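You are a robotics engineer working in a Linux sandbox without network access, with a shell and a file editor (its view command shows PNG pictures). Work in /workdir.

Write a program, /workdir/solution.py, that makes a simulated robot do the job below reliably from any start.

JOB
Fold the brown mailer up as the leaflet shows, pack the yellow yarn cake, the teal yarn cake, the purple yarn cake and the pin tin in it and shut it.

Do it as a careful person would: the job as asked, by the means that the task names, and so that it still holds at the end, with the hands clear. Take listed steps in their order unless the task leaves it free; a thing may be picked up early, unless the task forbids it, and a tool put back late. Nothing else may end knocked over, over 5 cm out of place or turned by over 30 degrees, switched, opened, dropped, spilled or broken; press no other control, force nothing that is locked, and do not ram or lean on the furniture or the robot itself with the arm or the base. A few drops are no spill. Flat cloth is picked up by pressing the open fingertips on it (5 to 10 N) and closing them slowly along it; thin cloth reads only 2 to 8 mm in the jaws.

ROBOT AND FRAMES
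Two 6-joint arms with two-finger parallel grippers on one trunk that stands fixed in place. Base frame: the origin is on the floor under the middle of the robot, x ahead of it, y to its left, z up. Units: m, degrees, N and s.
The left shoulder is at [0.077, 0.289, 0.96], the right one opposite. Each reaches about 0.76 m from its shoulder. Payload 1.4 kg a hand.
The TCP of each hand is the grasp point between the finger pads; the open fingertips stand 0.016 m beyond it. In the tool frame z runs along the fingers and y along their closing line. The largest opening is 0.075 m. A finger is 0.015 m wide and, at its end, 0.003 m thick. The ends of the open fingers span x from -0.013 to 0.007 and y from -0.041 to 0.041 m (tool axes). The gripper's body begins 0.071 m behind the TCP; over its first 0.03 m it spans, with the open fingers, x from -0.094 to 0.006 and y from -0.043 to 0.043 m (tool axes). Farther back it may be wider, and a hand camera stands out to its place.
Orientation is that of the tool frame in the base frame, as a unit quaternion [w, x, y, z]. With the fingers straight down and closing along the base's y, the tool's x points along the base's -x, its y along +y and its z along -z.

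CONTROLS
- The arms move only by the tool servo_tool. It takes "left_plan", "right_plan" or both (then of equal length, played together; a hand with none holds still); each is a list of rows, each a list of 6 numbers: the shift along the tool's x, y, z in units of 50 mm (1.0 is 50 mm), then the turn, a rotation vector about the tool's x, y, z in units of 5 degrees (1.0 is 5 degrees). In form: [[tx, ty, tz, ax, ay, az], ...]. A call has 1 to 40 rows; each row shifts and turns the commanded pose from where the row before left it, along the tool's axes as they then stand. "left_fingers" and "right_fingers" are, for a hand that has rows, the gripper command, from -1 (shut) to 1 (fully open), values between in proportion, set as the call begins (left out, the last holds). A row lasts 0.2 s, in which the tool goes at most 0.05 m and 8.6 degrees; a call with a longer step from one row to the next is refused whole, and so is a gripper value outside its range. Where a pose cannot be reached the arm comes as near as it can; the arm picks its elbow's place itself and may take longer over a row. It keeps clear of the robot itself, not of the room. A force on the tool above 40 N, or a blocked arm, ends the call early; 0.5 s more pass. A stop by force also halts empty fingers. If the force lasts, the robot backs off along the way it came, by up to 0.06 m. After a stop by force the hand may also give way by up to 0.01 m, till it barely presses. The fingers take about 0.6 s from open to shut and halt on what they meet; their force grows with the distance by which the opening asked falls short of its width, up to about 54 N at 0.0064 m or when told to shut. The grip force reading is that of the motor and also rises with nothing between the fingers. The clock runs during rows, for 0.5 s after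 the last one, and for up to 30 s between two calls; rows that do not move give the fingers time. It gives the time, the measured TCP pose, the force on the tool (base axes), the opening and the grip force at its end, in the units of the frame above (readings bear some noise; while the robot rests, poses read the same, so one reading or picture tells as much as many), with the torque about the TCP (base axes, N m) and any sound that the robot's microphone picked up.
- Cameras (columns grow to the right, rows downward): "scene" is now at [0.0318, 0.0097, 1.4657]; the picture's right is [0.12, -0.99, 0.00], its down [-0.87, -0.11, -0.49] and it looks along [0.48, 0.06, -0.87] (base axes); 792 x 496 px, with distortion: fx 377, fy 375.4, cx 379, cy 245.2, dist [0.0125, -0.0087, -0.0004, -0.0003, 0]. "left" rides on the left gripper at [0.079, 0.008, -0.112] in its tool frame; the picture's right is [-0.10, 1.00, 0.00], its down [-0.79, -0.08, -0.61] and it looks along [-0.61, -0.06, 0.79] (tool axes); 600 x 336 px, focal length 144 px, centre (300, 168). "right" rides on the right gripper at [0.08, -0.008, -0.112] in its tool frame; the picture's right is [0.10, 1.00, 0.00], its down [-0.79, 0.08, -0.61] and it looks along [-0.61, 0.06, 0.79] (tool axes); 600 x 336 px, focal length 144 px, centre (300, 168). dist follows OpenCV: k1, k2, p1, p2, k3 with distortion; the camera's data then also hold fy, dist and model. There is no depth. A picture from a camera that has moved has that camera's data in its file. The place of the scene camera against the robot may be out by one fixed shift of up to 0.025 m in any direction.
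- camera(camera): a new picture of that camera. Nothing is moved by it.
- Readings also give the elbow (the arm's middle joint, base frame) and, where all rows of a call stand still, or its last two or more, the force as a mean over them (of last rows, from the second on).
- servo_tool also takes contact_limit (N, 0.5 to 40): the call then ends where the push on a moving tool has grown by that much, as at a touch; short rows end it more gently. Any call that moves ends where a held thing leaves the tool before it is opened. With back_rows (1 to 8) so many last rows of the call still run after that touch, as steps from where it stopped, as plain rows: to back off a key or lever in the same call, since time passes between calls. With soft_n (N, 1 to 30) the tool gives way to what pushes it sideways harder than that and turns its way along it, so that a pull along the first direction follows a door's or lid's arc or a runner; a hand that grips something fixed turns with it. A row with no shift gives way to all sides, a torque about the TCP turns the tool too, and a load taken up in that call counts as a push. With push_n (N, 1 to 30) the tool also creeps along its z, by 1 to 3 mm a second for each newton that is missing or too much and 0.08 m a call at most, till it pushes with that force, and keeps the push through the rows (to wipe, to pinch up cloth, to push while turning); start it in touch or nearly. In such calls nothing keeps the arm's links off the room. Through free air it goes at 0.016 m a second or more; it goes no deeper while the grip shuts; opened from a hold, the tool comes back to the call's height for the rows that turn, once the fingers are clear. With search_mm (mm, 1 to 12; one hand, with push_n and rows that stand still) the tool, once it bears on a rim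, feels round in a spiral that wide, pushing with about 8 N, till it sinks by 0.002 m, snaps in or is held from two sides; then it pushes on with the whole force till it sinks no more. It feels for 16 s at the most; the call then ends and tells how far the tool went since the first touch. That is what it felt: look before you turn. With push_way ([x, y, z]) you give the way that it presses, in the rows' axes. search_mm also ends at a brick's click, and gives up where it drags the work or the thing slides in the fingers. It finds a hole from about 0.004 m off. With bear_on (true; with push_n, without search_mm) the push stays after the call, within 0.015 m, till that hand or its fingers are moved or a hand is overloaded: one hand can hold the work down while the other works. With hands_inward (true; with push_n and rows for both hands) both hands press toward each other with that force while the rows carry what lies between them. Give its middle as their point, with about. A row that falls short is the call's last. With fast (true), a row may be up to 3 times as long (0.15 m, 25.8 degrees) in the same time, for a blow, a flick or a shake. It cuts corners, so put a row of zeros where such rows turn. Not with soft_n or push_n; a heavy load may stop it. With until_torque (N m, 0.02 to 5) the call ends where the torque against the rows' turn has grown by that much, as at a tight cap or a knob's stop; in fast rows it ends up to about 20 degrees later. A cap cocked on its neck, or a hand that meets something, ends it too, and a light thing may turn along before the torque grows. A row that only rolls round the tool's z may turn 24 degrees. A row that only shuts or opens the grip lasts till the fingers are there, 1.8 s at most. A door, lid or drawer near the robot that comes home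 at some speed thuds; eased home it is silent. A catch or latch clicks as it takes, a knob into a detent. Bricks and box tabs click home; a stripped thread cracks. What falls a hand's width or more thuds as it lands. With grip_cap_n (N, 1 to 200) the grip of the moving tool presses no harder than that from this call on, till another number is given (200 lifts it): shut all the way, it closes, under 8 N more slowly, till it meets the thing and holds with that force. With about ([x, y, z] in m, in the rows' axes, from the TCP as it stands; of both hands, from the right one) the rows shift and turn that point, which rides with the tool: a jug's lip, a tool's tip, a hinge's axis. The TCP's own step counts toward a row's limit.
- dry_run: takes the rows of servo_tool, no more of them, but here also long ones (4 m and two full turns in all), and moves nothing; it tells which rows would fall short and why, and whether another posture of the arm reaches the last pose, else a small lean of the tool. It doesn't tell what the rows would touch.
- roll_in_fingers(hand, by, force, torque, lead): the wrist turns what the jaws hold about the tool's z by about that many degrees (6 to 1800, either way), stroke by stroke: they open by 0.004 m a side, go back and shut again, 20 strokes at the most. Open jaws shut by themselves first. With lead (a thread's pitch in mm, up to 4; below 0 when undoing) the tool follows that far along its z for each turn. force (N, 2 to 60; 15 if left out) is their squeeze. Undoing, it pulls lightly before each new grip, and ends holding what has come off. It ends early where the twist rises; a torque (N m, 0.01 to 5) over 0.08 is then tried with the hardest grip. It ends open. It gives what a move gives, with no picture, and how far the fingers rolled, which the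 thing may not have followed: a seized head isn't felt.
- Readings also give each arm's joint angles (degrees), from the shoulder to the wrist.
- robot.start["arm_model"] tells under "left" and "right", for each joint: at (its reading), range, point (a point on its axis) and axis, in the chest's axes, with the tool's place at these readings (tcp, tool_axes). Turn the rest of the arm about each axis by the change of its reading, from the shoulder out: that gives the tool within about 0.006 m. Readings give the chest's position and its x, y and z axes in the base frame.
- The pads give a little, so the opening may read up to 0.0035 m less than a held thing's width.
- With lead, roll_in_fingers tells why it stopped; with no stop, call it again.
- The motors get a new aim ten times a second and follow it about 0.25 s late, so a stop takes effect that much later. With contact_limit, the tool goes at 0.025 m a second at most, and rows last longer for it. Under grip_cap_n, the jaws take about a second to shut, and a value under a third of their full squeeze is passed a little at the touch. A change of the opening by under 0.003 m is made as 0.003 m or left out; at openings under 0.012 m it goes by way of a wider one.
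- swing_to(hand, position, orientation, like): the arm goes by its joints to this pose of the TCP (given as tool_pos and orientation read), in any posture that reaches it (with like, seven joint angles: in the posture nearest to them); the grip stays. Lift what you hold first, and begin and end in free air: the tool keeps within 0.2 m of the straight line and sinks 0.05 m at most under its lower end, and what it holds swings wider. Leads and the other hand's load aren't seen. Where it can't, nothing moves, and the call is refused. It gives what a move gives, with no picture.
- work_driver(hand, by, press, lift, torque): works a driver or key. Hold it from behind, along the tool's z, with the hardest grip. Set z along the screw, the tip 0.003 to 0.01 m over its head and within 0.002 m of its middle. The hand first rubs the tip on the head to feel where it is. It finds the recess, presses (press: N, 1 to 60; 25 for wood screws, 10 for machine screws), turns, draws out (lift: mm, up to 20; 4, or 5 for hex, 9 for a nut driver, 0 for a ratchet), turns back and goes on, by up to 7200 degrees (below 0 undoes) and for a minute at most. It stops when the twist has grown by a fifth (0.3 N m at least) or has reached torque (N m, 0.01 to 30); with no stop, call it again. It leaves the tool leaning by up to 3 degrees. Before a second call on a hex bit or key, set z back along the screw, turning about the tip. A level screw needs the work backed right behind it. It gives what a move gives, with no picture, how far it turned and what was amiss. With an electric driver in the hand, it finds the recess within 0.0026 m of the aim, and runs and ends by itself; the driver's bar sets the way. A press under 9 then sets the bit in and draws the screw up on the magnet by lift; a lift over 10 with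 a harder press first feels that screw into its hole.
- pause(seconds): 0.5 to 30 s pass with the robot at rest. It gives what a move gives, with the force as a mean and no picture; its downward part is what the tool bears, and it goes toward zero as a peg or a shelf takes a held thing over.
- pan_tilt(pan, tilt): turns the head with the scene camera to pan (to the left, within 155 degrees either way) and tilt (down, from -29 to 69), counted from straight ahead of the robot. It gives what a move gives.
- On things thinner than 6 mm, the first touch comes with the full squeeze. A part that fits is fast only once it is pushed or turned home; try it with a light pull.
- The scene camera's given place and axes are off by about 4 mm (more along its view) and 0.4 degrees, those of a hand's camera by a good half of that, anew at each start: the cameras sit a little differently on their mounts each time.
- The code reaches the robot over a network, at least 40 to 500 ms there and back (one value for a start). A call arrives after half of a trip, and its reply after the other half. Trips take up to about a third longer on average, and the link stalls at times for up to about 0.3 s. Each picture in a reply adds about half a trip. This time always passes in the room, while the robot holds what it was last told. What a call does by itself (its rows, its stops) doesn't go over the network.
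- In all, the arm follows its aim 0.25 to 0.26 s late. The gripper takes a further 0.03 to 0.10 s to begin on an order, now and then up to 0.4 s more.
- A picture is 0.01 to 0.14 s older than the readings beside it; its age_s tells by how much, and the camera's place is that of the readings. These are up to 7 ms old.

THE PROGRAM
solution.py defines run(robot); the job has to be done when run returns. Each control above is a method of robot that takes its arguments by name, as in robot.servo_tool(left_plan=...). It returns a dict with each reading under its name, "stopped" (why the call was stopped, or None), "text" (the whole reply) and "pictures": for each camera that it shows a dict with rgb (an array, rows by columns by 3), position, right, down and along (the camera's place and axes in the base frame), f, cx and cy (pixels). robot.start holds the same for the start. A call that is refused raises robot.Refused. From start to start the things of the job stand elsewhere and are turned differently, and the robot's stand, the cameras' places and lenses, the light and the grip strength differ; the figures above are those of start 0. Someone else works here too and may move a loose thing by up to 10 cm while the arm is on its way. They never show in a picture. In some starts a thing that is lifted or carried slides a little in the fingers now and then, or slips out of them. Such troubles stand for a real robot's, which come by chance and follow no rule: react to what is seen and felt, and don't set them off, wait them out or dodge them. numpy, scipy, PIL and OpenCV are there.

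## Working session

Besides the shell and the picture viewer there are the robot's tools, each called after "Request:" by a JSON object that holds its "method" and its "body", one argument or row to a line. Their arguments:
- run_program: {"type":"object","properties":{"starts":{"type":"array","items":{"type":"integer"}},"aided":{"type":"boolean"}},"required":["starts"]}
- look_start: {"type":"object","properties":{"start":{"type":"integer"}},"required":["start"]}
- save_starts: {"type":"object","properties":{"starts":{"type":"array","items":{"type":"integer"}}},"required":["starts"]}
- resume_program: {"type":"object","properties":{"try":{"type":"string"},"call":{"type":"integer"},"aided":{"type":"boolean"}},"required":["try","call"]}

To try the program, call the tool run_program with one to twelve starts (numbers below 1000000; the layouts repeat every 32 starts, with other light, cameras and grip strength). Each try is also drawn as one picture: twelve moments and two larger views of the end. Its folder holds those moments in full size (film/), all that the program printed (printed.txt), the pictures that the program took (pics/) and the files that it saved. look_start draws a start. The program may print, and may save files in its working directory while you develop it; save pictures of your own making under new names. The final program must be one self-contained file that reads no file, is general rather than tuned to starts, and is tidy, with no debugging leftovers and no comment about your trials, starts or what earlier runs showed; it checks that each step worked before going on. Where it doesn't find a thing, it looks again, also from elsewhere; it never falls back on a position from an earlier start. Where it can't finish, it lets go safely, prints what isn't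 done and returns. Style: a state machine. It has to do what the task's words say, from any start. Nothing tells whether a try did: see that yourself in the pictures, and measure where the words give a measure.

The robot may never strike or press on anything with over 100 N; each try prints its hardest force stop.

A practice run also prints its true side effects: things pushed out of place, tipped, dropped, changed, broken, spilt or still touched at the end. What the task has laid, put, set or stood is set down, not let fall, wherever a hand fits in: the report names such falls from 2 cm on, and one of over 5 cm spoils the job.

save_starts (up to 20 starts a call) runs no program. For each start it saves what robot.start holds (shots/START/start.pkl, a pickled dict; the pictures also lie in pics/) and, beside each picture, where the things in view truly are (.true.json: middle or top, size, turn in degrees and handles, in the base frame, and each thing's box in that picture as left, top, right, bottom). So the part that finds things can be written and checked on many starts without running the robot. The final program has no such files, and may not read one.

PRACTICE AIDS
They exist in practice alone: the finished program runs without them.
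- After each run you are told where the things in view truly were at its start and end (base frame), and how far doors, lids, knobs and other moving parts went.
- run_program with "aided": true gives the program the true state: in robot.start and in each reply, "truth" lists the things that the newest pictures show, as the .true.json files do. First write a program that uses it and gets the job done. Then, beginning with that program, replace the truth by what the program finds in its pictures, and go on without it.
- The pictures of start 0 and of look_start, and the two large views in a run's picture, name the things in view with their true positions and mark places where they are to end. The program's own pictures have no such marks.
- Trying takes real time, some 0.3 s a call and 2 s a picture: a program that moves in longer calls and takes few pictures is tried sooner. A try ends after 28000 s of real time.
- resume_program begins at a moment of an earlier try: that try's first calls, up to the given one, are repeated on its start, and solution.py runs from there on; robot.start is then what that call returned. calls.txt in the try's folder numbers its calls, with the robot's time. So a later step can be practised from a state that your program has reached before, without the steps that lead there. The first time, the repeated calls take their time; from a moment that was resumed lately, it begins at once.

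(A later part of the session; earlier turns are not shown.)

```bash
cd /workdir; cut -c1-150 runs/142_start149/log.txt
```

```text
  [465] box[391. -10.   1.] e[-1.9 -3.   0.8] front:82/76 back:81/79 lid:-0/3 Lo:41/42 Li:21/19 Lfe:91/90 Lbe:89/90 Ro:?/52 Rr:?/50 Ri:?/57 Rfe:?/90 R
 z40.4 tw-46 w39.5 f1 Fz8 Ro:52.7 Rr:38.9 Ri:79.7 c 0 [391. -10.   1.]
 z51.2 tw-46 w39.5 f0 Fz-4 Ro:52.2 Rr:34.5 Ri:73.7 c 0 [390. -10.   1.]
 z61.8 tw-42 w33.6 f0 Fz-3 Ro:77.8 Rr:34.5 Ri:73.7 c 0 [390. -10.   1.]
 z62.6 tw-31 w27.6 f1 Fz-3 Ro:90.5 Rr:34.5 Ri:73.7 c 0 [387.  -7.  -1.]
 z50.3 tw-19 w22.0 f2 Fz8 Ro:84.2 Rr:38.6 Ri:83.9 c 0 [387.  -6.  -2.]
 z45.6 tw-8 w17.5 f4 Fz8 Ro:86.4 Rr:37.3 Ri:107.1 c 0 [386. -14.   1.]
 z44.7 tw-2 w18.2 f8 Fz10 Ro:86.7 Rr:38.0 Ri:107.7 c 0 [388. -14.   2.]
 z43.8 tw0 w10.1 f52 Fz13 Ro:90.5 Rr:30.5 Ri:132.7 c 0 [388. -14.   2.]
 z37.9 tw33 w15.7 f55 Fz15 Ro:90.5 Rr:73.4 Ri:106.8 front:85.2 back:89.1 c 0 [388. -14.   2.]
 z40.8 tw27 w15.0 f12 Fz7 Ro:90.5 Rr:60.6 Ri:118.9 front:85.2 back:86.9 c 0 [387. -16.   2.]
 z31.7 tw20 w30.1 f0 Fz-2 Ro:88.8 Rr:54.2 Ri:108.2 front:84.9 back:83.9 c 0 [386. -19.   3.]
 z17.6 tw1 w18.9 f1 Fz-2 Ro:89.5 Rr:56.2 Ri:111.4 front:84.9 back:81.6 c 0 [385. -21.   3.]
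 z15.8 tw1 w8.4 f47 Fz7 Ro:90.5 Rr:59.9 Ri:119.7 front:84.9 back:81.4 c 0 [385. -17.   3.]
 z16.4 tw30 w27.6 f55 Fz17 Ro:90.6 Rr:74.7 Ri:105.7 front:85.1 back:82.3 c 0 [388. -14.   4.]
 z15.3 tw27 w27.6 f14 Fz3 Ro:90.5 Rr:64.9 Ri:114.9 front:85.1 back:82.4 c 0 [385. -19.   3.]
 z17.1 tw20 w29.0 f1 Fz-3 Ro:89.9 Rr:56.6 Ri:115.2 front:84.8 back:81.4 c 0 [388. -18.   4.]
 z35.1 tw0 w34.3 f0 Fz-2 Ro:87.4 Rr:51.6 Ri:95.7 front:84.8 back:81.2 c 0 [390. -25.   3.]
  [525] box[386.  -3.   1.] e[-1.  -1.8 -0.5] Ro:53/53 Rr:41/46 Ri:76/67 Rfe:90/90 Rw:17/18 back:?/75 Lbe:?/85
FAILURE the tabs of the right wall did not click into the floor
END call 525
```

```bash
cd /workdir; ls; wc -l src/*.py; cat src/f_fold.py
```

```text
__pycache__
dev
old
pics
runs
shots
solution.py
src
start0
  177 src/a_base.py
  261 src/b_vision.py
  139 src/b_worlds.py
  200 src/c_motion.py
  103 src/d_hands.py
  140 src/d_looks.py
  370 src/e_table.py
  340 src/f_fold.py
   32 src/g_pack.py
  142 src/h_lid.py
   71 src/i_run.py
 1975 total


# ---------------------------------------------------------------- folding the tray

STOP = 140  # a crease that is held here for some seconds springs back to about square
STIFF = {"front": 3.1, "back": 3.1, "lid": 2.8, "tuck": 2.6, "ear": 0.8, "wing": 1.1}  # N mm for a degree


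def spring(stiffness, angle, rest=0):
    """The torque (N mm) with which a crease resists at this angle: it yields beyond some ten degrees."""
    return stiffness * max(0, min(angle - rest, 0.42 * angle + 6))


def bend(angles, name, angle, x, y, axes, rest=0, extra=0, opening=0, finger=None):
    """The aim at which a fingertip, on the outside of a panel at (x, y), holds its crease at this angle."""
    frame, shift = panel_frames({**angles, name: angle})[name]
    _, point, axis, _ = PANELS[name]
    radius = np.linalg.norm(np.cross(vec(x, y, CARD / 2) - point, axis))
    force = spring(STIFF[name.split()[-1]], angle, rest) / radius + extra
    return *touching(frame @ vec(x, y, 0) + shift, -frame[:, 2], axes, opening, finger), force * frame[:, 2]


def check_crease(rig, name, least, *guesses):
    """Look how far a crease stays folded; it has to be at least so far."""
    angle = look(rig, *({name: guess} for guess in guesses))[name]
    if angle < least:
        raise Failure(f"the {name} stands at {angle:.0f} degrees only")


def look_held(rig, held):
    """Find the mailer while a hand holds these creases at these angles; they spring back afterwards."""
    shape = dict(rig.shape)
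    look(rig, held, spread=2)
    rig.shape = shape


def pry(rig, hand, crease, length, axes, tilt):
    """Raise a flap a little: one finger pins the card just behind its crease, the other levers its edge up."""
    outward, wide, press = sided(hand, 0, 1, 0), length + 10, 18
    level, corner = -132 / length, UP * (CARD / 2 + 6.5 * abs(axes[2, 0]))
    closing = axes[:, 1] * np.sign(axes[:, 1] @ outward)

    def aim(height, angle, down=0, share=0):
        lever = rx(SIDE[hand] * angle)
        arm = lever @ (corner - 1.2 * outward + closing * length / 2)
        force = -down * (UP + outward * bool(share) * np.interp(angle, (0, 30), (0.15, 0)))
        return crease + UP * (CARD / 2 + height) + arm, lever @ axes, np.r_[force, np.cross(arm, down * UP) * share]

    work(rig, hand, aim(35, level), wide, step=30, grip_cap_n=200)
    work(rig, hand, aim(6, level), step=8)
    rig.settle([hand], 1, 3)
    work(rig, hand, aim(0, level), step=3, hold=1)
    work(rig, hand, [aim(0, level, 7), aim(0, level, press, 0.4)], least=2)
    work(rig, hand, aim(0, level, press, 0.4), length - 2.2, hold=3, steady=True)
    work(rig, hand, aim(0, level + 2, press, 1), least=3, hold=0, steady=True)
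    work(rig, hand, [aim(0, 12, press, 1), aim(0, tilt, press, 1)], step=8, hold=12, steady=True)
    work(rig, hand, aim(3, tilt), wide, least=4)
    lift_off(rig, hand)


def pry_flap(rig, hand, flap):
    """Lift a flap's edge off the table, so that a finger gets under it later."""
    name, lean = f"{hand} {flap}", np.interp(SIDE[hand] * rig.belief["box"][1], (-100, -30), (20, 0))
    crease, length, lean, tilt = {"wing": ((179, 87.2), 43.8, 38, 32), "inner": ((0, 158.1), 50.4, lean, 42)}[flap]
    pry(rig, hand, sided(hand, *crease, 0), length, stance(hand, lean), tilt)
    rig.move({hand: rig.goal[hand]})
    view = rig.view(hand)
    park(rig, hand)
    guesses = [{name: angle} for angle in (tilt / 2.2, 0, 50)]
    look(rig, *guesses)
    look_closely(rig, view, *guesses)
    if rig.shape[name] < tilt / 4:
        raise Failure(f"the {name} stands at {rig.shape[name]:.0f} degrees only")


SCOOP = stance("right", 62, 75, -15)


def scoop_lid(rig):
    """Run the right hand's lower finger along the table, under the lifted wing and on under the lid."""
    def under(x, y, z):
        return touching(vec(x, y, z), UP, SCOOP, 72, -UP)

    work(rig, "right", under(150, -165, 40), 72, step=30)
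    work(rig, "right", under(150, -143, 0.5), step=10)
    work(rig, "right", [under(150, -110, 0.5), (*under(148, -64, 4), vec(0, 1.5, 0))], step=6)


def lift_front(rig):
    """Pin the front wall flat and tilt all the rest of the blank up by its lid, which bends the crease between them."""
    def tilted(angle, y=-64):
        hinge = PANELS["front"][1]
        point = hinge + ry(-angle) @ (on_panel({"back": angle / 3, "lid": angle / 10}, "lid", 146, y, 0) - hinge)
        normal = ry(-1.43 * angle) @ UP
        return *touching(point, -normal, ry(-min(0.7 * angle, 40)) @ SCOOP, 72, -UP), 0.6 * normal

    hold_down(rig, "left", -78, 40, stance("left", 25, 75, 90))
    scoop_lid(rig)
    work(rig, "right", [tilted(angle) for angle in (10, 25, 40, 55)], step=10, hold=15)
    work(rig, "right", [tilted(angle)[:2] for angle in (40, 25, 8)] + [tilted(4, -165)[:2]], step=12)
    lift_off(rig, "right")
    lift_off(rig, "left")
    park(rig, *HANDS)
    check_crease(rig, "front", 15, 25, 0)


def raise_back(rig):
    """Scoop the lid up by its wing, which raises the back wall, and then crease that wall from behind."""
    hand = "right"

    def lifted(angle, radius, y=64):
        return bend({}, "back", angle, 54 + radius, -y, ry(-min(0.5 * angle, 40)) @ SCOOP, opening=72, finger=-UP)

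    def pushed(angle, radius=46, y=68, toward=90, extra=0):
        return bend({}, "back", angle, 54 + radius, -y, stance(hand, 52, toward, toward - 90), 50, extra)

    rest = rig.belief.angles()["back"]
    hold_down(rig, "left", -25, 30, stance("left", 42, 0, 90))
    if rest < 30:
        scoop_lid(rig)
        rising = (10, 92), (25, 85), (40, 78), (57, 70), (75, 65), (90, 62), (105, 62)
        follow(rig, hand, [lifted(*stage) for stage in rising])
        rig.reading = rig.robot.pause(seconds=1.5)
        work(rig, hand, [lifted(75, 65), lifted(50, 70)[:2], lifted(35, 80)[:2], lifted(35, 80, 150)[:2]], step=12)
    else:
        work(rig, hand, above(pushed(6, 95, 190, 80), 50), 0, step=30)
    work(rig, hand, pushed(6, 95, 160, 80), 0, step=12)
    work(rig, hand, [pushed(6, 95, toward=80), pushed(30, 65), pushed(55, 52)] +
         [pushed(angle) for angle in (75, 90, 105, 120, STOP)], step=10)
    work(rig, hand, pushed(STOP, extra=3), least=3, hold=30)
    work(rig, hand, [pushed(120), pushed(100)[:2], pushed(65)[:2], pushed(55, 60, 170)[:2]], step=12)
    lift_off(rig, hand)
    lift_off(rig, "left")
    park(rig, *HANDS)
    check_crease(rig, "back", 62, 75, 50, 25, 0)


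def raise_front(rig):
    """Get one of the open fingers behind the front wall's lifted edge and press the wall over to its stop."""
    hand, opening, slant, rest = "right", 50, 14, rig.belief.angles()["front"]

    def pushed(angle, extra=0):
        axes = ry(-slant) @ stance(hand, 45, 90, 90)
        corner = on_panel({"front": angle}, "front", -106.5, -38, 0) - ry(max(angle - 90, -slant)) @ UP * 11
        force = (spring(STIFF["front"], angle, rest) / 45 + extra) * ry(angle) @ UP
        return corner - 6.5 * axes[:, 0] + ry(-slant)[:, 0] * opening / 2, axes, force

    place, axes, _ = pushed(max(rest - 8, 15))
    outside = place - vec(12, 0, 0), axes
    work(rig, hand, above(outside, 50), opening, step=30)
    hold_down(rig, "left", 10, 25, stance("left", 45, 90, 90))
    work(rig, hand, outside, step=10)
    follow(rig, hand, [pushed(angle) for angle in np.linspace(max(rest - 8, 15), STOP, 10)])
    work(rig, hand, pushed(STOP, extra=8.5), least=3, hold=50)
    work(rig, hand, [pushed(120), pushed(100)[:2], pushed(66)[:2]], step=12)
    lift_off(rig, hand)
    lift_off(rig, "left")
    park(rig, *HANDS)
    check_crease(rig, "front", 62, 80, 50, 25)
    rig.shape["front"] = 76  # seen edge-on from the head, it shows no more than that it has passed the check


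def hold_front(rig, hand):
    """Pinch the front wall and press it on the table: that holds the mailer and keeps the wall upright."""
    grip = front_grip(hand, rig.belief.angles()["front"])
    pinch(rig, hand, above(grip, 55), grip, 28, 20)
    work(rig, hand, (*front_grip(hand, 87), -8 * UP), least=3)
    look_held(rig, {"front": 87})


EAR_STANCES = {"front": (vec(38, 55, 90), vec(48, 100, 90)), "back": (vec(22, 62, -83), vec(31, 60, -74))}
EAR_APPROACHES = {"front": [(-10, 36, 38)], "back": [(12, 40, 40), (12, 32, 6), (8, 8, 2)]}
EAR_PATH = ((-26, 18), (0, 18), (30, 18), (60, 18), (90, 18), (112, 18), (STOP, 17), (115, 16), (95, 16), (62, 16))


def push_flap(rig, hand, approach, aims, seconds, closely=False):
    """Fold a small flap over with the shut fingertips and hold it there for some seconds.

    The approach counts from the first aim; the last three aims let the flap spring back.
    """
    way = [(aims[0][0] + sided(hand, *offset), aims[0][1]) for offset in approach]
    work(rig, hand, way[0], 0, step=25, hold=1)
    work(rig, hand, way[1:] + aims[:1], step=12, hold=0)
    for stretch in aims[1:-3] if closely else [aims[1:-3]]:
        work(rig, hand, stretch, step=8, hold=0)
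        if closely:
            rig.settle([hand], 3, 3)
    rig.reading = rig.robot.pause(seconds=seconds)
    work(rig, hand, aims[-3:], step=8)
    lift_off(rig, hand)


def fold_ears(rig, hand):
    """Fold both ears of one side in while the other hand holds the front wall."""
    hold_front(rig, OTHER[hand])
    for wall, way in (("back", 1), ("front", -1)):
        first, last = EAR_STANCES[wall]
        aims = [bend(rig.belief.angles(), f"{hand} {wall} ear", angle, way * (54 + height),
                     SIDE[hand] * np.interp(angle, (100, STOP), (129, 133)),
                     stance(hand, *first + (last - first) * np.clip(angle / 90, 0, 1)),
                     rest=0 if i < 7 else 80, extra=wall == "front" and angle == STOP)
                for i, (angle, height) in enumerate(EAR_PATH)]
        push_flap(rig, hand, EAR_APPROACHES[wall], aims, 5)
    park(rig, hand)
    let_go(rig, OTHER[hand])
    rig.shape.update({"back": min(rig.shape["back"], 72), hand + " front ear": 90})
    check_crease(rig, hand + " back ear", 60, 82, 40, 0)


def side_creases(hand, *angles):
    """The angles of a side's three creases: of the outer wall, of the narrow rim and of the inner wall."""
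    return {f"{hand} {name}": angle for name, angle in zip(("outer", "rim", "inner"), angles)}


def side_aim(hand, angles, radius, tilt, lean, opening, finger, force=0):
    """The aim at which the inner (-1) or outer (1) fingertip holds a side at these angles, bearing on its inner wall."""
    frame, shift = panel_frames(side_creases(hand, *angles))[hand + " inner"]
    axes = rx(-SIDE[hand] * tilt) @ stance(hand, lean)
    place = frame @ sided(hand, 0, 158.1 + radius, 0) + shift
    push = force * frame @ sided(hand, 0, 0.2 * (finger < 0), 1)
    return *touching(place, -frame[:, 2], axes, opening, sided(hand, 0, finger, 0)), push


def raise_side(rig, hand, most):
    """Scoop a side up until its outer wall stands; it sinks back about half way."""
    def under(y, z):
        return touching(sided(hand, 0, y, z), UP, rx(-SIDE[hand] * 62) @ stance(hand, 18), 60, -UP)

    rising = ((10, 0, 22), 18), ((25, 2, 26), 18), ((45, 6, 30), 20), ((68, 11, 35), 24), ((most, 17, 39), 28)
    sinking = (68, 11, 35), (50, 7, 31), (30, 3, 27)
    hold_front(rig, OTHER[hand])
    work(rig, hand, under(228, 40), 60, step=30)
    work(rig, hand, under(222, 1.5), step=10)
    work(rig, hand, under(190, 1.5), step=6)
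    work(rig, hand, [side_aim(hand, angles, 30, 62, lean, 60, 1, 0.8) for angles, lean in rising], step=8, hold=20)
    work(rig, hand, [side_aim(hand, angles, 30, 62, 28, 60, 1) for angles in sinking], step=10)
    lift_off(rig, hand)
    park(rig, hand)
    let_go(rig, OTHER[hand])
    rig.shape[hand + " inner"] = 20
    check_crease(rig, hand + " outer", 32, 47, 20, 0)


def ear_grip(hand, back, ear=90):
    """The pose in which the fingers pinch a folded back ear."""
    name = hand + " back ear"
    frame, shift = panel_frames({"back": back, name: ear})[name]
    square = panel_frames({"back": 90, name: 90})[name][0]
    return frame @ sided(hand, 84, 123, CARD / 2) + shift, frame @ square.T @ stance(hand, 48)


def hold_back_ear(rig, hand):
    """Pinch a back ear, which lets the hand hold the mailer down and draw the back wall upright."""
    angles = rig.belief.angles()
    grip = ear_grip(hand, angles["back"], angles[hand + " back ear"])
    pinch(rig, hand, above(grip, 60), grip, 30, 20)
    work(rig, hand, (*ear_grip(hand, 78), -7 * UP), least=3)
    look_held(rig, {"back": 78, hand + " back ear": 90})


def hold_side(rig, hand):
    """Pinch a finished side wall and press it on the table."""
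    grip = sided(hand, -7, 94.8, 41), stance(hand, 57)
    pinch(rig, hand, (grip[0] + vec(-8, 0, 80), grip[1]), grip, 30, 15, 10)
    work(rig, hand, (*grip, -7 * UP), least=3)
    look(rig)


# The ways of rolling a side over: the angles of its three creases, the fingertip's distance from the rim, the
# hand's tilt, its opening, the finger that bears and its push.
FIRST_ROLL = [((25, 0, 24), 24, 50, 40, -1, 0), ((40, 0, 24), 22, 50, 40, -1, 1), ((57, 0, 24), 20, 48, 40, -1, 1.5),
              ((75, 0, 24), 18, 46, 40, -1, 2), ((89, 0, 24), 17, 44, 40, -1, 3), ((90, 20, 26), 16, 40, 40, -1, 6),
              ((90, 45, 28), 16, 32, 40, -1, 6), ((90, 65, 30), 16, 24, 40, -1, 6), ((90, 85, 32), 16, 15, 34, -1, 6),
              ((90, 88, 50), 19, 8, 27, -1, 5), ((90, 82, 75), 22, 3, 19, -1, 3)]
SECOND_ROLL = [((15, 0, 0), -16, 45, 40, 1, 0), ((45, 0, 0), -16, 45, 40, 1, 1), ((70, 0, 0), -14, 40, 34, 1, 2),
               ((90, 0, 0), -8, 30, 28, 1, 3), ((90, 55, 60), 9, 18, 22, -1, 6), ((90, 85, 60), 9, 10, 19, -1, 13),
               ((90, 82, 75), 22, 3, 19, -1, 3)]
TWISTS = (10, 60), (17, 72), (24, 80), (32, 84)  # the pinch's turn, and the force of the couple that turns it


def roll_over(rig, hand, first):
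    """Push a side's outer wall upright and roll its inner wall over the ears.

    The fingertip bears close to the rim, so that the rim's crease gives before the inner wall's does.
    """
    stages = FIRST_ROLL if rig.shape.get(hand + " rim", 0) + rig.shape[hand + " inner"] < 60 else SECOND_ROLL
    aims = [side_aim(hand, angles, radius, tilt, 40, *rest) for angles, radius, tilt, *rest in stages]
    work(rig, hand, above(aims[0], 60), 40, step=30, grip_cap_n=200)
    work(rig, hand, aims[0], step=15)
    for aim, (angles, _, _, opening, *_) in zip(aims[1:], stages[1:]):
        work(rig, hand, aim, opening, step=8, least=3 if angles[1] else 1, hold=2 * bool(angles[1]))
        if first and 50 < angles[1] < 70:
            work(rig, OTHER[hand], (*ear_grip(OTHER[hand], 87), -7 * UP), least=3)


def twist_aim(hand, reach, twist, down=0, couple=0):
    """The aim of a pinch that reaches so far down the doubled side wall and is turned inwards by this angle.

    The outer pad bears on the wall's top while the inner fingertip drags the inner wall down.
    """
    sine, cosine, thick = np.sin(twist * RAD), np.cos(twist * RAD), 9.8
    axes = rx(SIDE[hand] * twist) @ stance(hand, 38)
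    depth = (reach + thick * sine) / cosine
    opening = thick * cosine + depth * sine
    place = sided(hand, 0, 99.7 - thick, 57.6 - depth) + sided(hand, 0, cosine, sine) * opening / 2
    return place, axes, vec(0, 0, -down, SIDE[hand] * couple * min(reach, 28), 0, 0)


def roll_side(rig, hand, first):
    """Roll an inner wall over, pinch the doubled wall and twist it till the tabs click into the floor.

    If they do not, a deeper grip follows; once they have, one more grip drives them all the way in.
    """
    (hold_back_ear if first else hold_side)(rig, OTHER[hand])
    if rig.shape[hand + " outer"] < 78:
        roll_over(rig, hand, first)
    else:
        work(rig, hand, [above(twist_aim(hand, 22, 0), 60), twist_aim(hand, 22, 0)], 24, step=20, grip_cap_n=200)
    for grip in range(3):
        seated = grip > 0 and rig.clicks > 0
        reach = 35 if grip and not seated else 22
        if grip:
            work(rig, hand, twist_aim(hand, reach, 0, 2), 20, least=4)
        work(rig, hand, twist_aim(hand, reach, 0, 5, 10), 0, hold=8, grip_cap_n=200)
        if not grip:
            let_go(rig, OTHER[hand])
        work(rig, hand, [twist_aim(hand, reach, twist, 13, couple) for twist, couple in TWISTS], least=3, hold=15)
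        work(rig, hand, twist_aim(hand, reach, 26, 6, 27), 0, least=4, hold=3, grip_cap_n=15)
        work(rig, hand, twist_aim(hand, reach, 20, 1), 30, least=3, hold=1)
        if seated or grip and not rig.clicks:
            break
    work(rig, hand, twist_aim(hand, 22, 0), 34, least=3, hold=1, grip_cap_n=200)
    lift_off(rig, hand)
    park(rig, hand)
    square = {"front", "back", *(f"{hand} {name}" for name in ("front ear", "back ear", "outer", "rim", "inner"))}
    sprung = side_creases(hand, 52, 40, 68), side_creases(hand, 48, 0, 24)
    angles = look(rig, dict.fromkeys(square - rig.locked, 90), *sprung, spread=6)
    if not rig.clicks or angles[hand + " outer"] < 78:
        raise Failure(f"the tabs of the {hand} wall did not click into the floor")
    rig.locked, rig.clicks = rig.locked | square, 0
```

```bash
cd /workdir; cat dev/dv.py; echo ------; cat dev/p_roll.py; echo -----; cat solution.py; echo ----; cat dev/build.sh dev/devsol.sh
```

```text
import sys,glob,pickle,time,os
for _f in sorted(glob.glob('/workdir/src/*.py')): exec(compile(open(_f).read(),_f,'exec'))
np.set_printoptions(precision=1,suppress=True,linewidth=200)
TN={'front wall':'front','back wall':'back','lid':'lid','tuck flap':'tuck'}
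for a in HANDS: TN.update({a+' outer wall':a+' outer',a+' wall top':a+' rim',a+' inner wall':a+' inner',a+' front ear':a+' front ear',a+' back ear':a+' back ear',a+' lid wing':a+' wing'})
SHORT={n:(n if ' ' not in n else n[0].upper()+''.join(w[0] for w in n.split()[1:])) for n in CREASES}
class Spy:
    """wraps robot; keeps truth"""
    def __init__(s,robot):
        s.r=robot;s.start=robot.start;s.Refused=robot.Refused;s.T={};s.ang={};s.fresh={};s.n=0;s.note(robot.start)
    def note(s,r):
        tr=r.get('truth') or []
        if isinstance(tr,dict): tr=tr['things']
        if tr: s.fresh={}
        for t in tr:
            n=t['name'].replace('brown mailer ','');s.T[n]=t
            if n in TN: s.ang[TN[n]]=s.fresh[TN[n]]=t['now']
        ex=[l for l in r['text'].split('\n') if l and not l.startswith(('time','left_','right_','chest','head','left joints','right joints','truth','camera','picture','stops so'))]
        if (ex or r['stopped']) and not r.get('pictures'): print(f'   ![{s.n}]',r['stopped'],[e[:160] for e in ex])
    def __getattr__(s,k):
        f=getattr(s.r,k)
        def g(**kw):
            r=f(**kw);s.n+=1;s.note(r);return r
        return g
    def box(s):
        t=s.T['brown mailer'];return vec(t['centre'][0]*1000,t['centre'][1]*1000,wrap(t['yaw']+90))
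    def say(s):
        t=s.T['brown mailer']
        said=s.__dict__.setdefault('said',{});new=[n for n in CREASES if n in s.fresh and abs(s.fresh[n]-said.get(n,0))>.9];said.update({n:s.fresh[n] for n in new})
        return f"box{s.box()}"+(f" t{t['tilt']} " if t['tilt'] else ' ')+' '.join(f'{SHORT[n]}:{s.fresh[n]:.0f}' for n in new)
def overlay(rig,view,S=2):
    b=rig.belief;pose=b.camera_on_box(view)
    im=cv2.resize(view.rgb,None,fx=S,fy=S,interpolation=cv2.INTER_CUBIC).clip(0,255).astype(np.uint8)
    for n,(Q,o) in panel_frames(b.angles()).items():
        W=clip_near(np.c_[PANELS[n][3],np.full(len(PANELS[n][3]),1.5)]@Q.T+o,pose)
        if len(W): cv2.polylines(im,[np.round(((view.project(W,pose)+.5)*S-.5)*8).astype(np.int32)],True,(0,0,255),1,cv2.LINE_AA,3)
    if hasattr(b,'last'):
        for p in b.last['targets']: cv2.circle(im,tuple(np.round((p+.5)*S-.5).astype(int)),1,(0,255,0),-1)
    return im
def W(rig,p,R):
    o,F=rig.belief.box();return o+F@np.array(p,float),F@R
def peek(rig,tag='',cam='scene'):
    v=rig.view(cam);print(f'[{rig.robot.n}] {tag}',rig.robot.say());return v
exec('class _L:\n'+open('/workdir/dev/load.txt').read());Rig.load=_L.load
def br(rig,h,tag,off=0):
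    o,F=rig.belief.box();p,R=rig.tip(h);g=rig.goal[h]
    print(f"{tag} {h[0]}{F.T@(p+R[:,1]*off-o)} d{np.round(F.T@(p-g[0]))} L{F.T@rig.load(h)} w{rig.width(h):.1f}",end=' | ')

def ang_(rig,tag,*names):
    rig.view('scene');print(f'[{rig.robot.n}]',tag,{SHORT[n]:rig.robot.fresh.get(n) for n in names},rig.robot.box())

def true_box(rig):
    rig.belief.reset(WHERE['box'],rig.robot.box(),[1,1,.3])
def A(rig,tag='',cam='scene'):
    rig.view(cam);print(f'[{rig.robot.n}]',tag,rig.robot.say())

import atexit
SNAPS={}
def snap(rig):
    if isinstance(rig.robot,Spy):
        d={k:v for k,v in rig.__dict__.items() if k not in('robot','belief','seen','width')};d['site']=d.get('site') and d['site'].__dict__
        d['reading']={k:v for k,v in d['reading'].items() if k not in('pictures','truth')}
        SNAPS[rig.robot.n]=pickle.dumps((rig.robot.n,rig.robot.T,rig.robot.ang,d,{k:v for k,v in rig.belief.__dict__.items() if k!='last'}))
def _hook(name):
    f=getattr(Rig,name)
    def g(self,*a,**k):
        snap(self);return f(self,*a,**k)
    setattr(Rig,name,g)
for _n in('move','view','settle'): _hook(_n)
def dev(f):
    def run(robot):
        box=[]
        try: f(robot,box)
        except Failure as e: print('FAILURE',e)
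        finally:
            if box and sys.exc_info()[0] is None: snap(box[0]);print('END call',box[0].robot.n)
            pickle.dump(SNAPS,open('states.pkl','wb'))
    return run
def resume(robot,box,run,call):
    n,T,ang,d,b=pickle.loads(pickle.load(open(glob.glob(f'/workdir/runs/{run:03d}_*/states.pkl')[0] if isinstance(run,int) else f'/workdir/runs/{run}/states.pkl','rb'))[call])
    robot.start=d['reading']
    spy=Spy(robot);spy.n=n;spy.T=T;spy.ang=ang
    rig=Rig(spy);rig.__dict__.update(d);rig.belief.__dict__.update(b);box.append(rig)
    if 'shape' not in d: rig.shape={n:a for n,a in rig.belief.angles().items() if a>10}
    if 'locked' not in d: rig.locked={n for n,a in rig.shape.items() if a in(89,90)} if rig.shape.get('right rim')==90 else set()
    if rig.site: site=Site.__new__(Site);site.__dict__.update(rig.site);rig.site=site
    if rig.site: site.places=Site(site.table,(site.front,site.right),(site.corner,rotvec(site.axes)[2])).places
    return rig

LOG=[]
def log(*a): LOG.append(' '.join(map(str,a)));open('log.txt','w').write('\n'.join(LOG)+'\n')
_print=print
def print(*a,**k):
    if os.getcwd().startswith("/workdir") and not os.path.basename(os.getcwd())[:3].isdigit() and sys.argv[0].endswith(".py") and "dev" in sys.argv[0]: return _print(*a,**k)
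    log(*a)
    if str(a[0]).startswith(('Could','Not done','The mailer','END','FAIL')) : _print(*a,**k)
_look=look
def look(rig,*g,**k):
    out=_look(rig,*g,**k);s=rig.robot
    if isinstance(s,Spy) and s.T:
        e=rig.belief['box']-s.box();e[2]=wrap(e[2]);said=s.__dict__.setdefault('said2',{})
        new=[n for n in CREASES if n in s.fresh and (abs(s.fresh[n]-said.get(n,(0,0))[0])>1.5 or abs(out[n]-said.get(n,(0,0))[1])>2.5)]
        said.update({n:(s.fresh[n],out[n]) for n in new})
        hid=[n for n in CREASES if n not in s.fresh and abs(out[n]-said.get(n,(0,0))[1])>2.5];said.update({n:(said.get(n,(0,0))[0],out[n]) for n in hid})
        log(f"  [{s.n}] box{s.box()} e{e}",*[f'{SHORT[n]}:{s.fresh[n]:.0f}/{out[n]:.0f}' for n in new],*[f'{SHORT[n]}:?/{out[n]:.0f}' for n in hid])
    return out
def _wrap(name,f):
    def g(rig,*a):
        snap(rig);log(f'[{rig.robot.n}] t{rig.reading["time"]:.0f} >> {name}');f(rig,*a)
    return g
for _k,(_n,_f,*_a) in STATES.items(): STATES[_k]=(_n,_wrap(_k,_f),*_a)
_take=take
def take(rig,hand,name,lean=LEAN):
    g=_take(rig,hand,name,lean);s=rig.robot
    log(f'  [{s.n}] took {name} {hand} w{rig.width(hand):.1f} at',rig.site.things[name][:2],'e',(rig.site.things[name][:2]-vec(*s.T[name]['centre'][:2])*1000) if name in s.T else '');return g
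_slide=slide
def slide(rig,leg):
    log(f'  [{rig.robot.n}] slide',leg[0],leg[-1]);_slide(rig,leg)
_tow=tow
def tow(rig,leg):
    log(f'  [{rig.robot.n}] tow',leg[0],leg[-1]);_tow(rig,leg)
_lc=look_closely
def look_closely(rig,v,*g):
    out=_lc(rig,v,*g);log(f'  [{rig.robot.n}] close',out,*[f'{SHORT[k]}:{rig.robot.ang.get(k)}/{rig.shape.get(k,0):.0f}' for k in g[0]]);return out
def states(first=None,last=None):
    S=list(STATES);i=0 if first is None else [k for k,n in enumerate(S) if first in n][0];j=len(S) if last is None else [k for k,n in enumerate(S) if last in n][0]+1
    return S[i:j]
def fresh(robot,box):
    rig=Rig(Spy(robot));box.append(rig);return rig
_pack=pack
def _packlog(rig):
    _pack(rig);n=rig.site.packed[-1];s=rig.robot
    if n in s.T: log('   packed',n,np.ravel(seen_from(s.box(),[vec(*s.T[n]['centre'])*1000])),s.T[n].get('tilt'))
for _k in STATES:
    if _k.startswith('pack'): STATES[_k]=(STATES[_k][0],_wrap(_k,_packlog))

_pry=pry
def pry(rig,hand,*a):
    ws=[];_w=work
    def w(*a,**k):
        _w(*a,**k);ws.append(f"{rig.width(hand):.1f}:{rig.reading[hand+'_finger_force']:.0f}")
    globals()['work']=w
    try: h=_pry(rig,hand,*a)
    finally: globals()['work']=_w
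    log('   pry',*ws[4:7])

def resumes(robot,box,*cases):
    for run,call,*rest in cases:
        d=pickle.loads(pickle.load(open(f'/workdir/runs/{run}/states.pkl','rb'))[call])[3]
        if abs(d['reading']['time']-robot.start['time'])<3: return resume(robot,box,run,call),rest
    raise Failure('no such case %s'%robot.start['time'])
_lower=lower_lid
def lower_lid(rig,hand,start):
    _w=work;out=[]
    def w(*a,**k):
        _w(*a,**k);out.append(f'{-rig.push[hand][2]:.0f}:{-rig.miss(hand)[2]:.0f}')
    globals()['work']=w
    try: _lower(rig,hand,start)
    finally: globals()['work']=_w;log('   lower',*out)

def traced(rig,f,names,cams=('scene','right'),hand='right'):
    _w=work
    def w(rig_,h,*a,**k):
        _w(rig_,h,*a,**k)
        if rig.tip(h)[0][2]>800: return
        got={}
        for c in cams: rig.view(c);got.update(rig.robot.fresh)
        o,F=rig.belief.box()
        log(f'[{rig.robot.n}] {h[0]} m{F.T@rig.miss(hand) if rig.goal[hand] else ""} w{rig.width(hand):.1f}',*[f'{SHORT[n]}:{got[n]:.0f}' for n in names if n in got],rig.robot.box(),rig.clicks)
    globals()['work']=w
    try: f()
    finally: globals()['work']=_w
RN=['right outer','right rim','right inner','right front ear','right back ear','front','back','right wing']
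------
exec(open('/workdir/dev/dv.py').read())
def st(rig,hand,tag,_print=log):
    got={}
    for c in ('scene',hand): rig.view(c);got.update(rig.robot.fresh)
    o,F=rig.belief.box();p,R=rig.tip(hand);cl=F.T@R[:,1];cl*=np.sign(cl[1])
    _print(tag,f'z{(p-o)[2]:.1f} tw{SIDE[hand]*np.arcsin(cl[2])/RAD:.0f} w{rig.width(hand):.1f} f{rig.reading[hand+"_finger_force"]:.0f} Fz{rig.reading[hand+"_ft_force"][2]:.0f}',*[f'{SHORT[n]}:{got[n]:.1f}' for n in (hand+" outer",hand+" rim",hand+" inner","front","back") if n in got],"c",rig.clicks,rig.robot.box())
def start_roll(rig,hand,first):
    holder, clicks = OTHER[hand], rig.clicks
    (hold_back_ear if first else hold_side)(rig, holder)
    start = side_aim(hand, 25, 24, 37, 50, 36, 48, -1)[:2]
    work(rig, hand, above(start, 60), 48, step=30)
    work(rig, hand, start, step=15)
    for stage in ROLL:
        work(rig, hand, [side_aim(hand, outer, roll, 37, tilt, lean, opening, -1, 2 if 40 < roll < 120 else 1)
                         for outer, roll, tilt, lean, opening in stage], stage[-1][4], step=8, hold=3)
        if first and stage is ROLL[0]:
            work(rig, holder, (*ear_grip(holder, 89), -7 * UP), least=3)
def tw(hand, twist, down, torque, D=22, lean=38, x=0):
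    sine, cosine, thick = np.sin(twist * RAD), np.cos(twist * RAD), 9.8
    axes = rx(SIDE[hand] * twist) @ stance(hand, lean)
    depth = (D + thick * sine) / cosine
    opening = thick * cosine + depth * sine
    place = sided(hand, x, 99.7 - thick, 57.6 - depth) + sided(hand, 0, cosine, sine) * opening / 2
    return place, axes, vec(0, 0, -down, SIDE[hand] * torque, 0, 0)
def sa(hand, outer, rim, inner, radius, tilt, lean, opening, force, x=6, drag=0):
    frame, shift = panel_frames({hand+' outer':outer,hand+' rim':rim,hand+' inner':inner})[hand + " inner"]
    axes = rx(-SIDE[hand] * tilt) @ stance(hand, lean)
    place = frame @ sided(hand, x, 158.1 + radius, 0) + shift
    return *touching(place, -frame[:, 2], axes, opening, sided(hand, 0, -1, 0)), force * frame[:, 2]+drag*frame@sided(hand,0,1,0)
def brief(rig,hand,f,least=0):
    _w=work
    def w(rig_,h,*a,**k):
        _w(rig_,h,*a,**k)
        if h==hand and rig.tip(h)[0][2]<800 and k.get('hold',2)>=least: st(rig,hand,'')
    globals()['work']=w
    try: f()
    finally: globals()['work']=_w
-----
exec(open('/workdir/dev/p_roll.py').read())
@dev
def run(robot,box):
    rig,r=resumes(robot,box,('141_start149',459,0),('134_start159',355,0))
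    brief(rig,'right',lambda:roll_side(rig,'right',True))
    arrange(rig,LOCKED)
    brief(rig,'left',lambda:roll_side(rig,'left',False),2)
----
#!/bin/sh
cd /workdir; cat src/*.py > solution.py; python3 -m py_compile solution.py && python3 -m pyflakes solution.py 2>/dev/null; wc -l solution.py; cp solution.py old/build_$(date +%H%M).py
#!/bin/sh
cat > /workdir/solution.py <<'E2'
exec(open('/workdir/dev/dv.py').read())
@dev
def run(robot,box):
    play(fresh(robot,box),states())
E2
```

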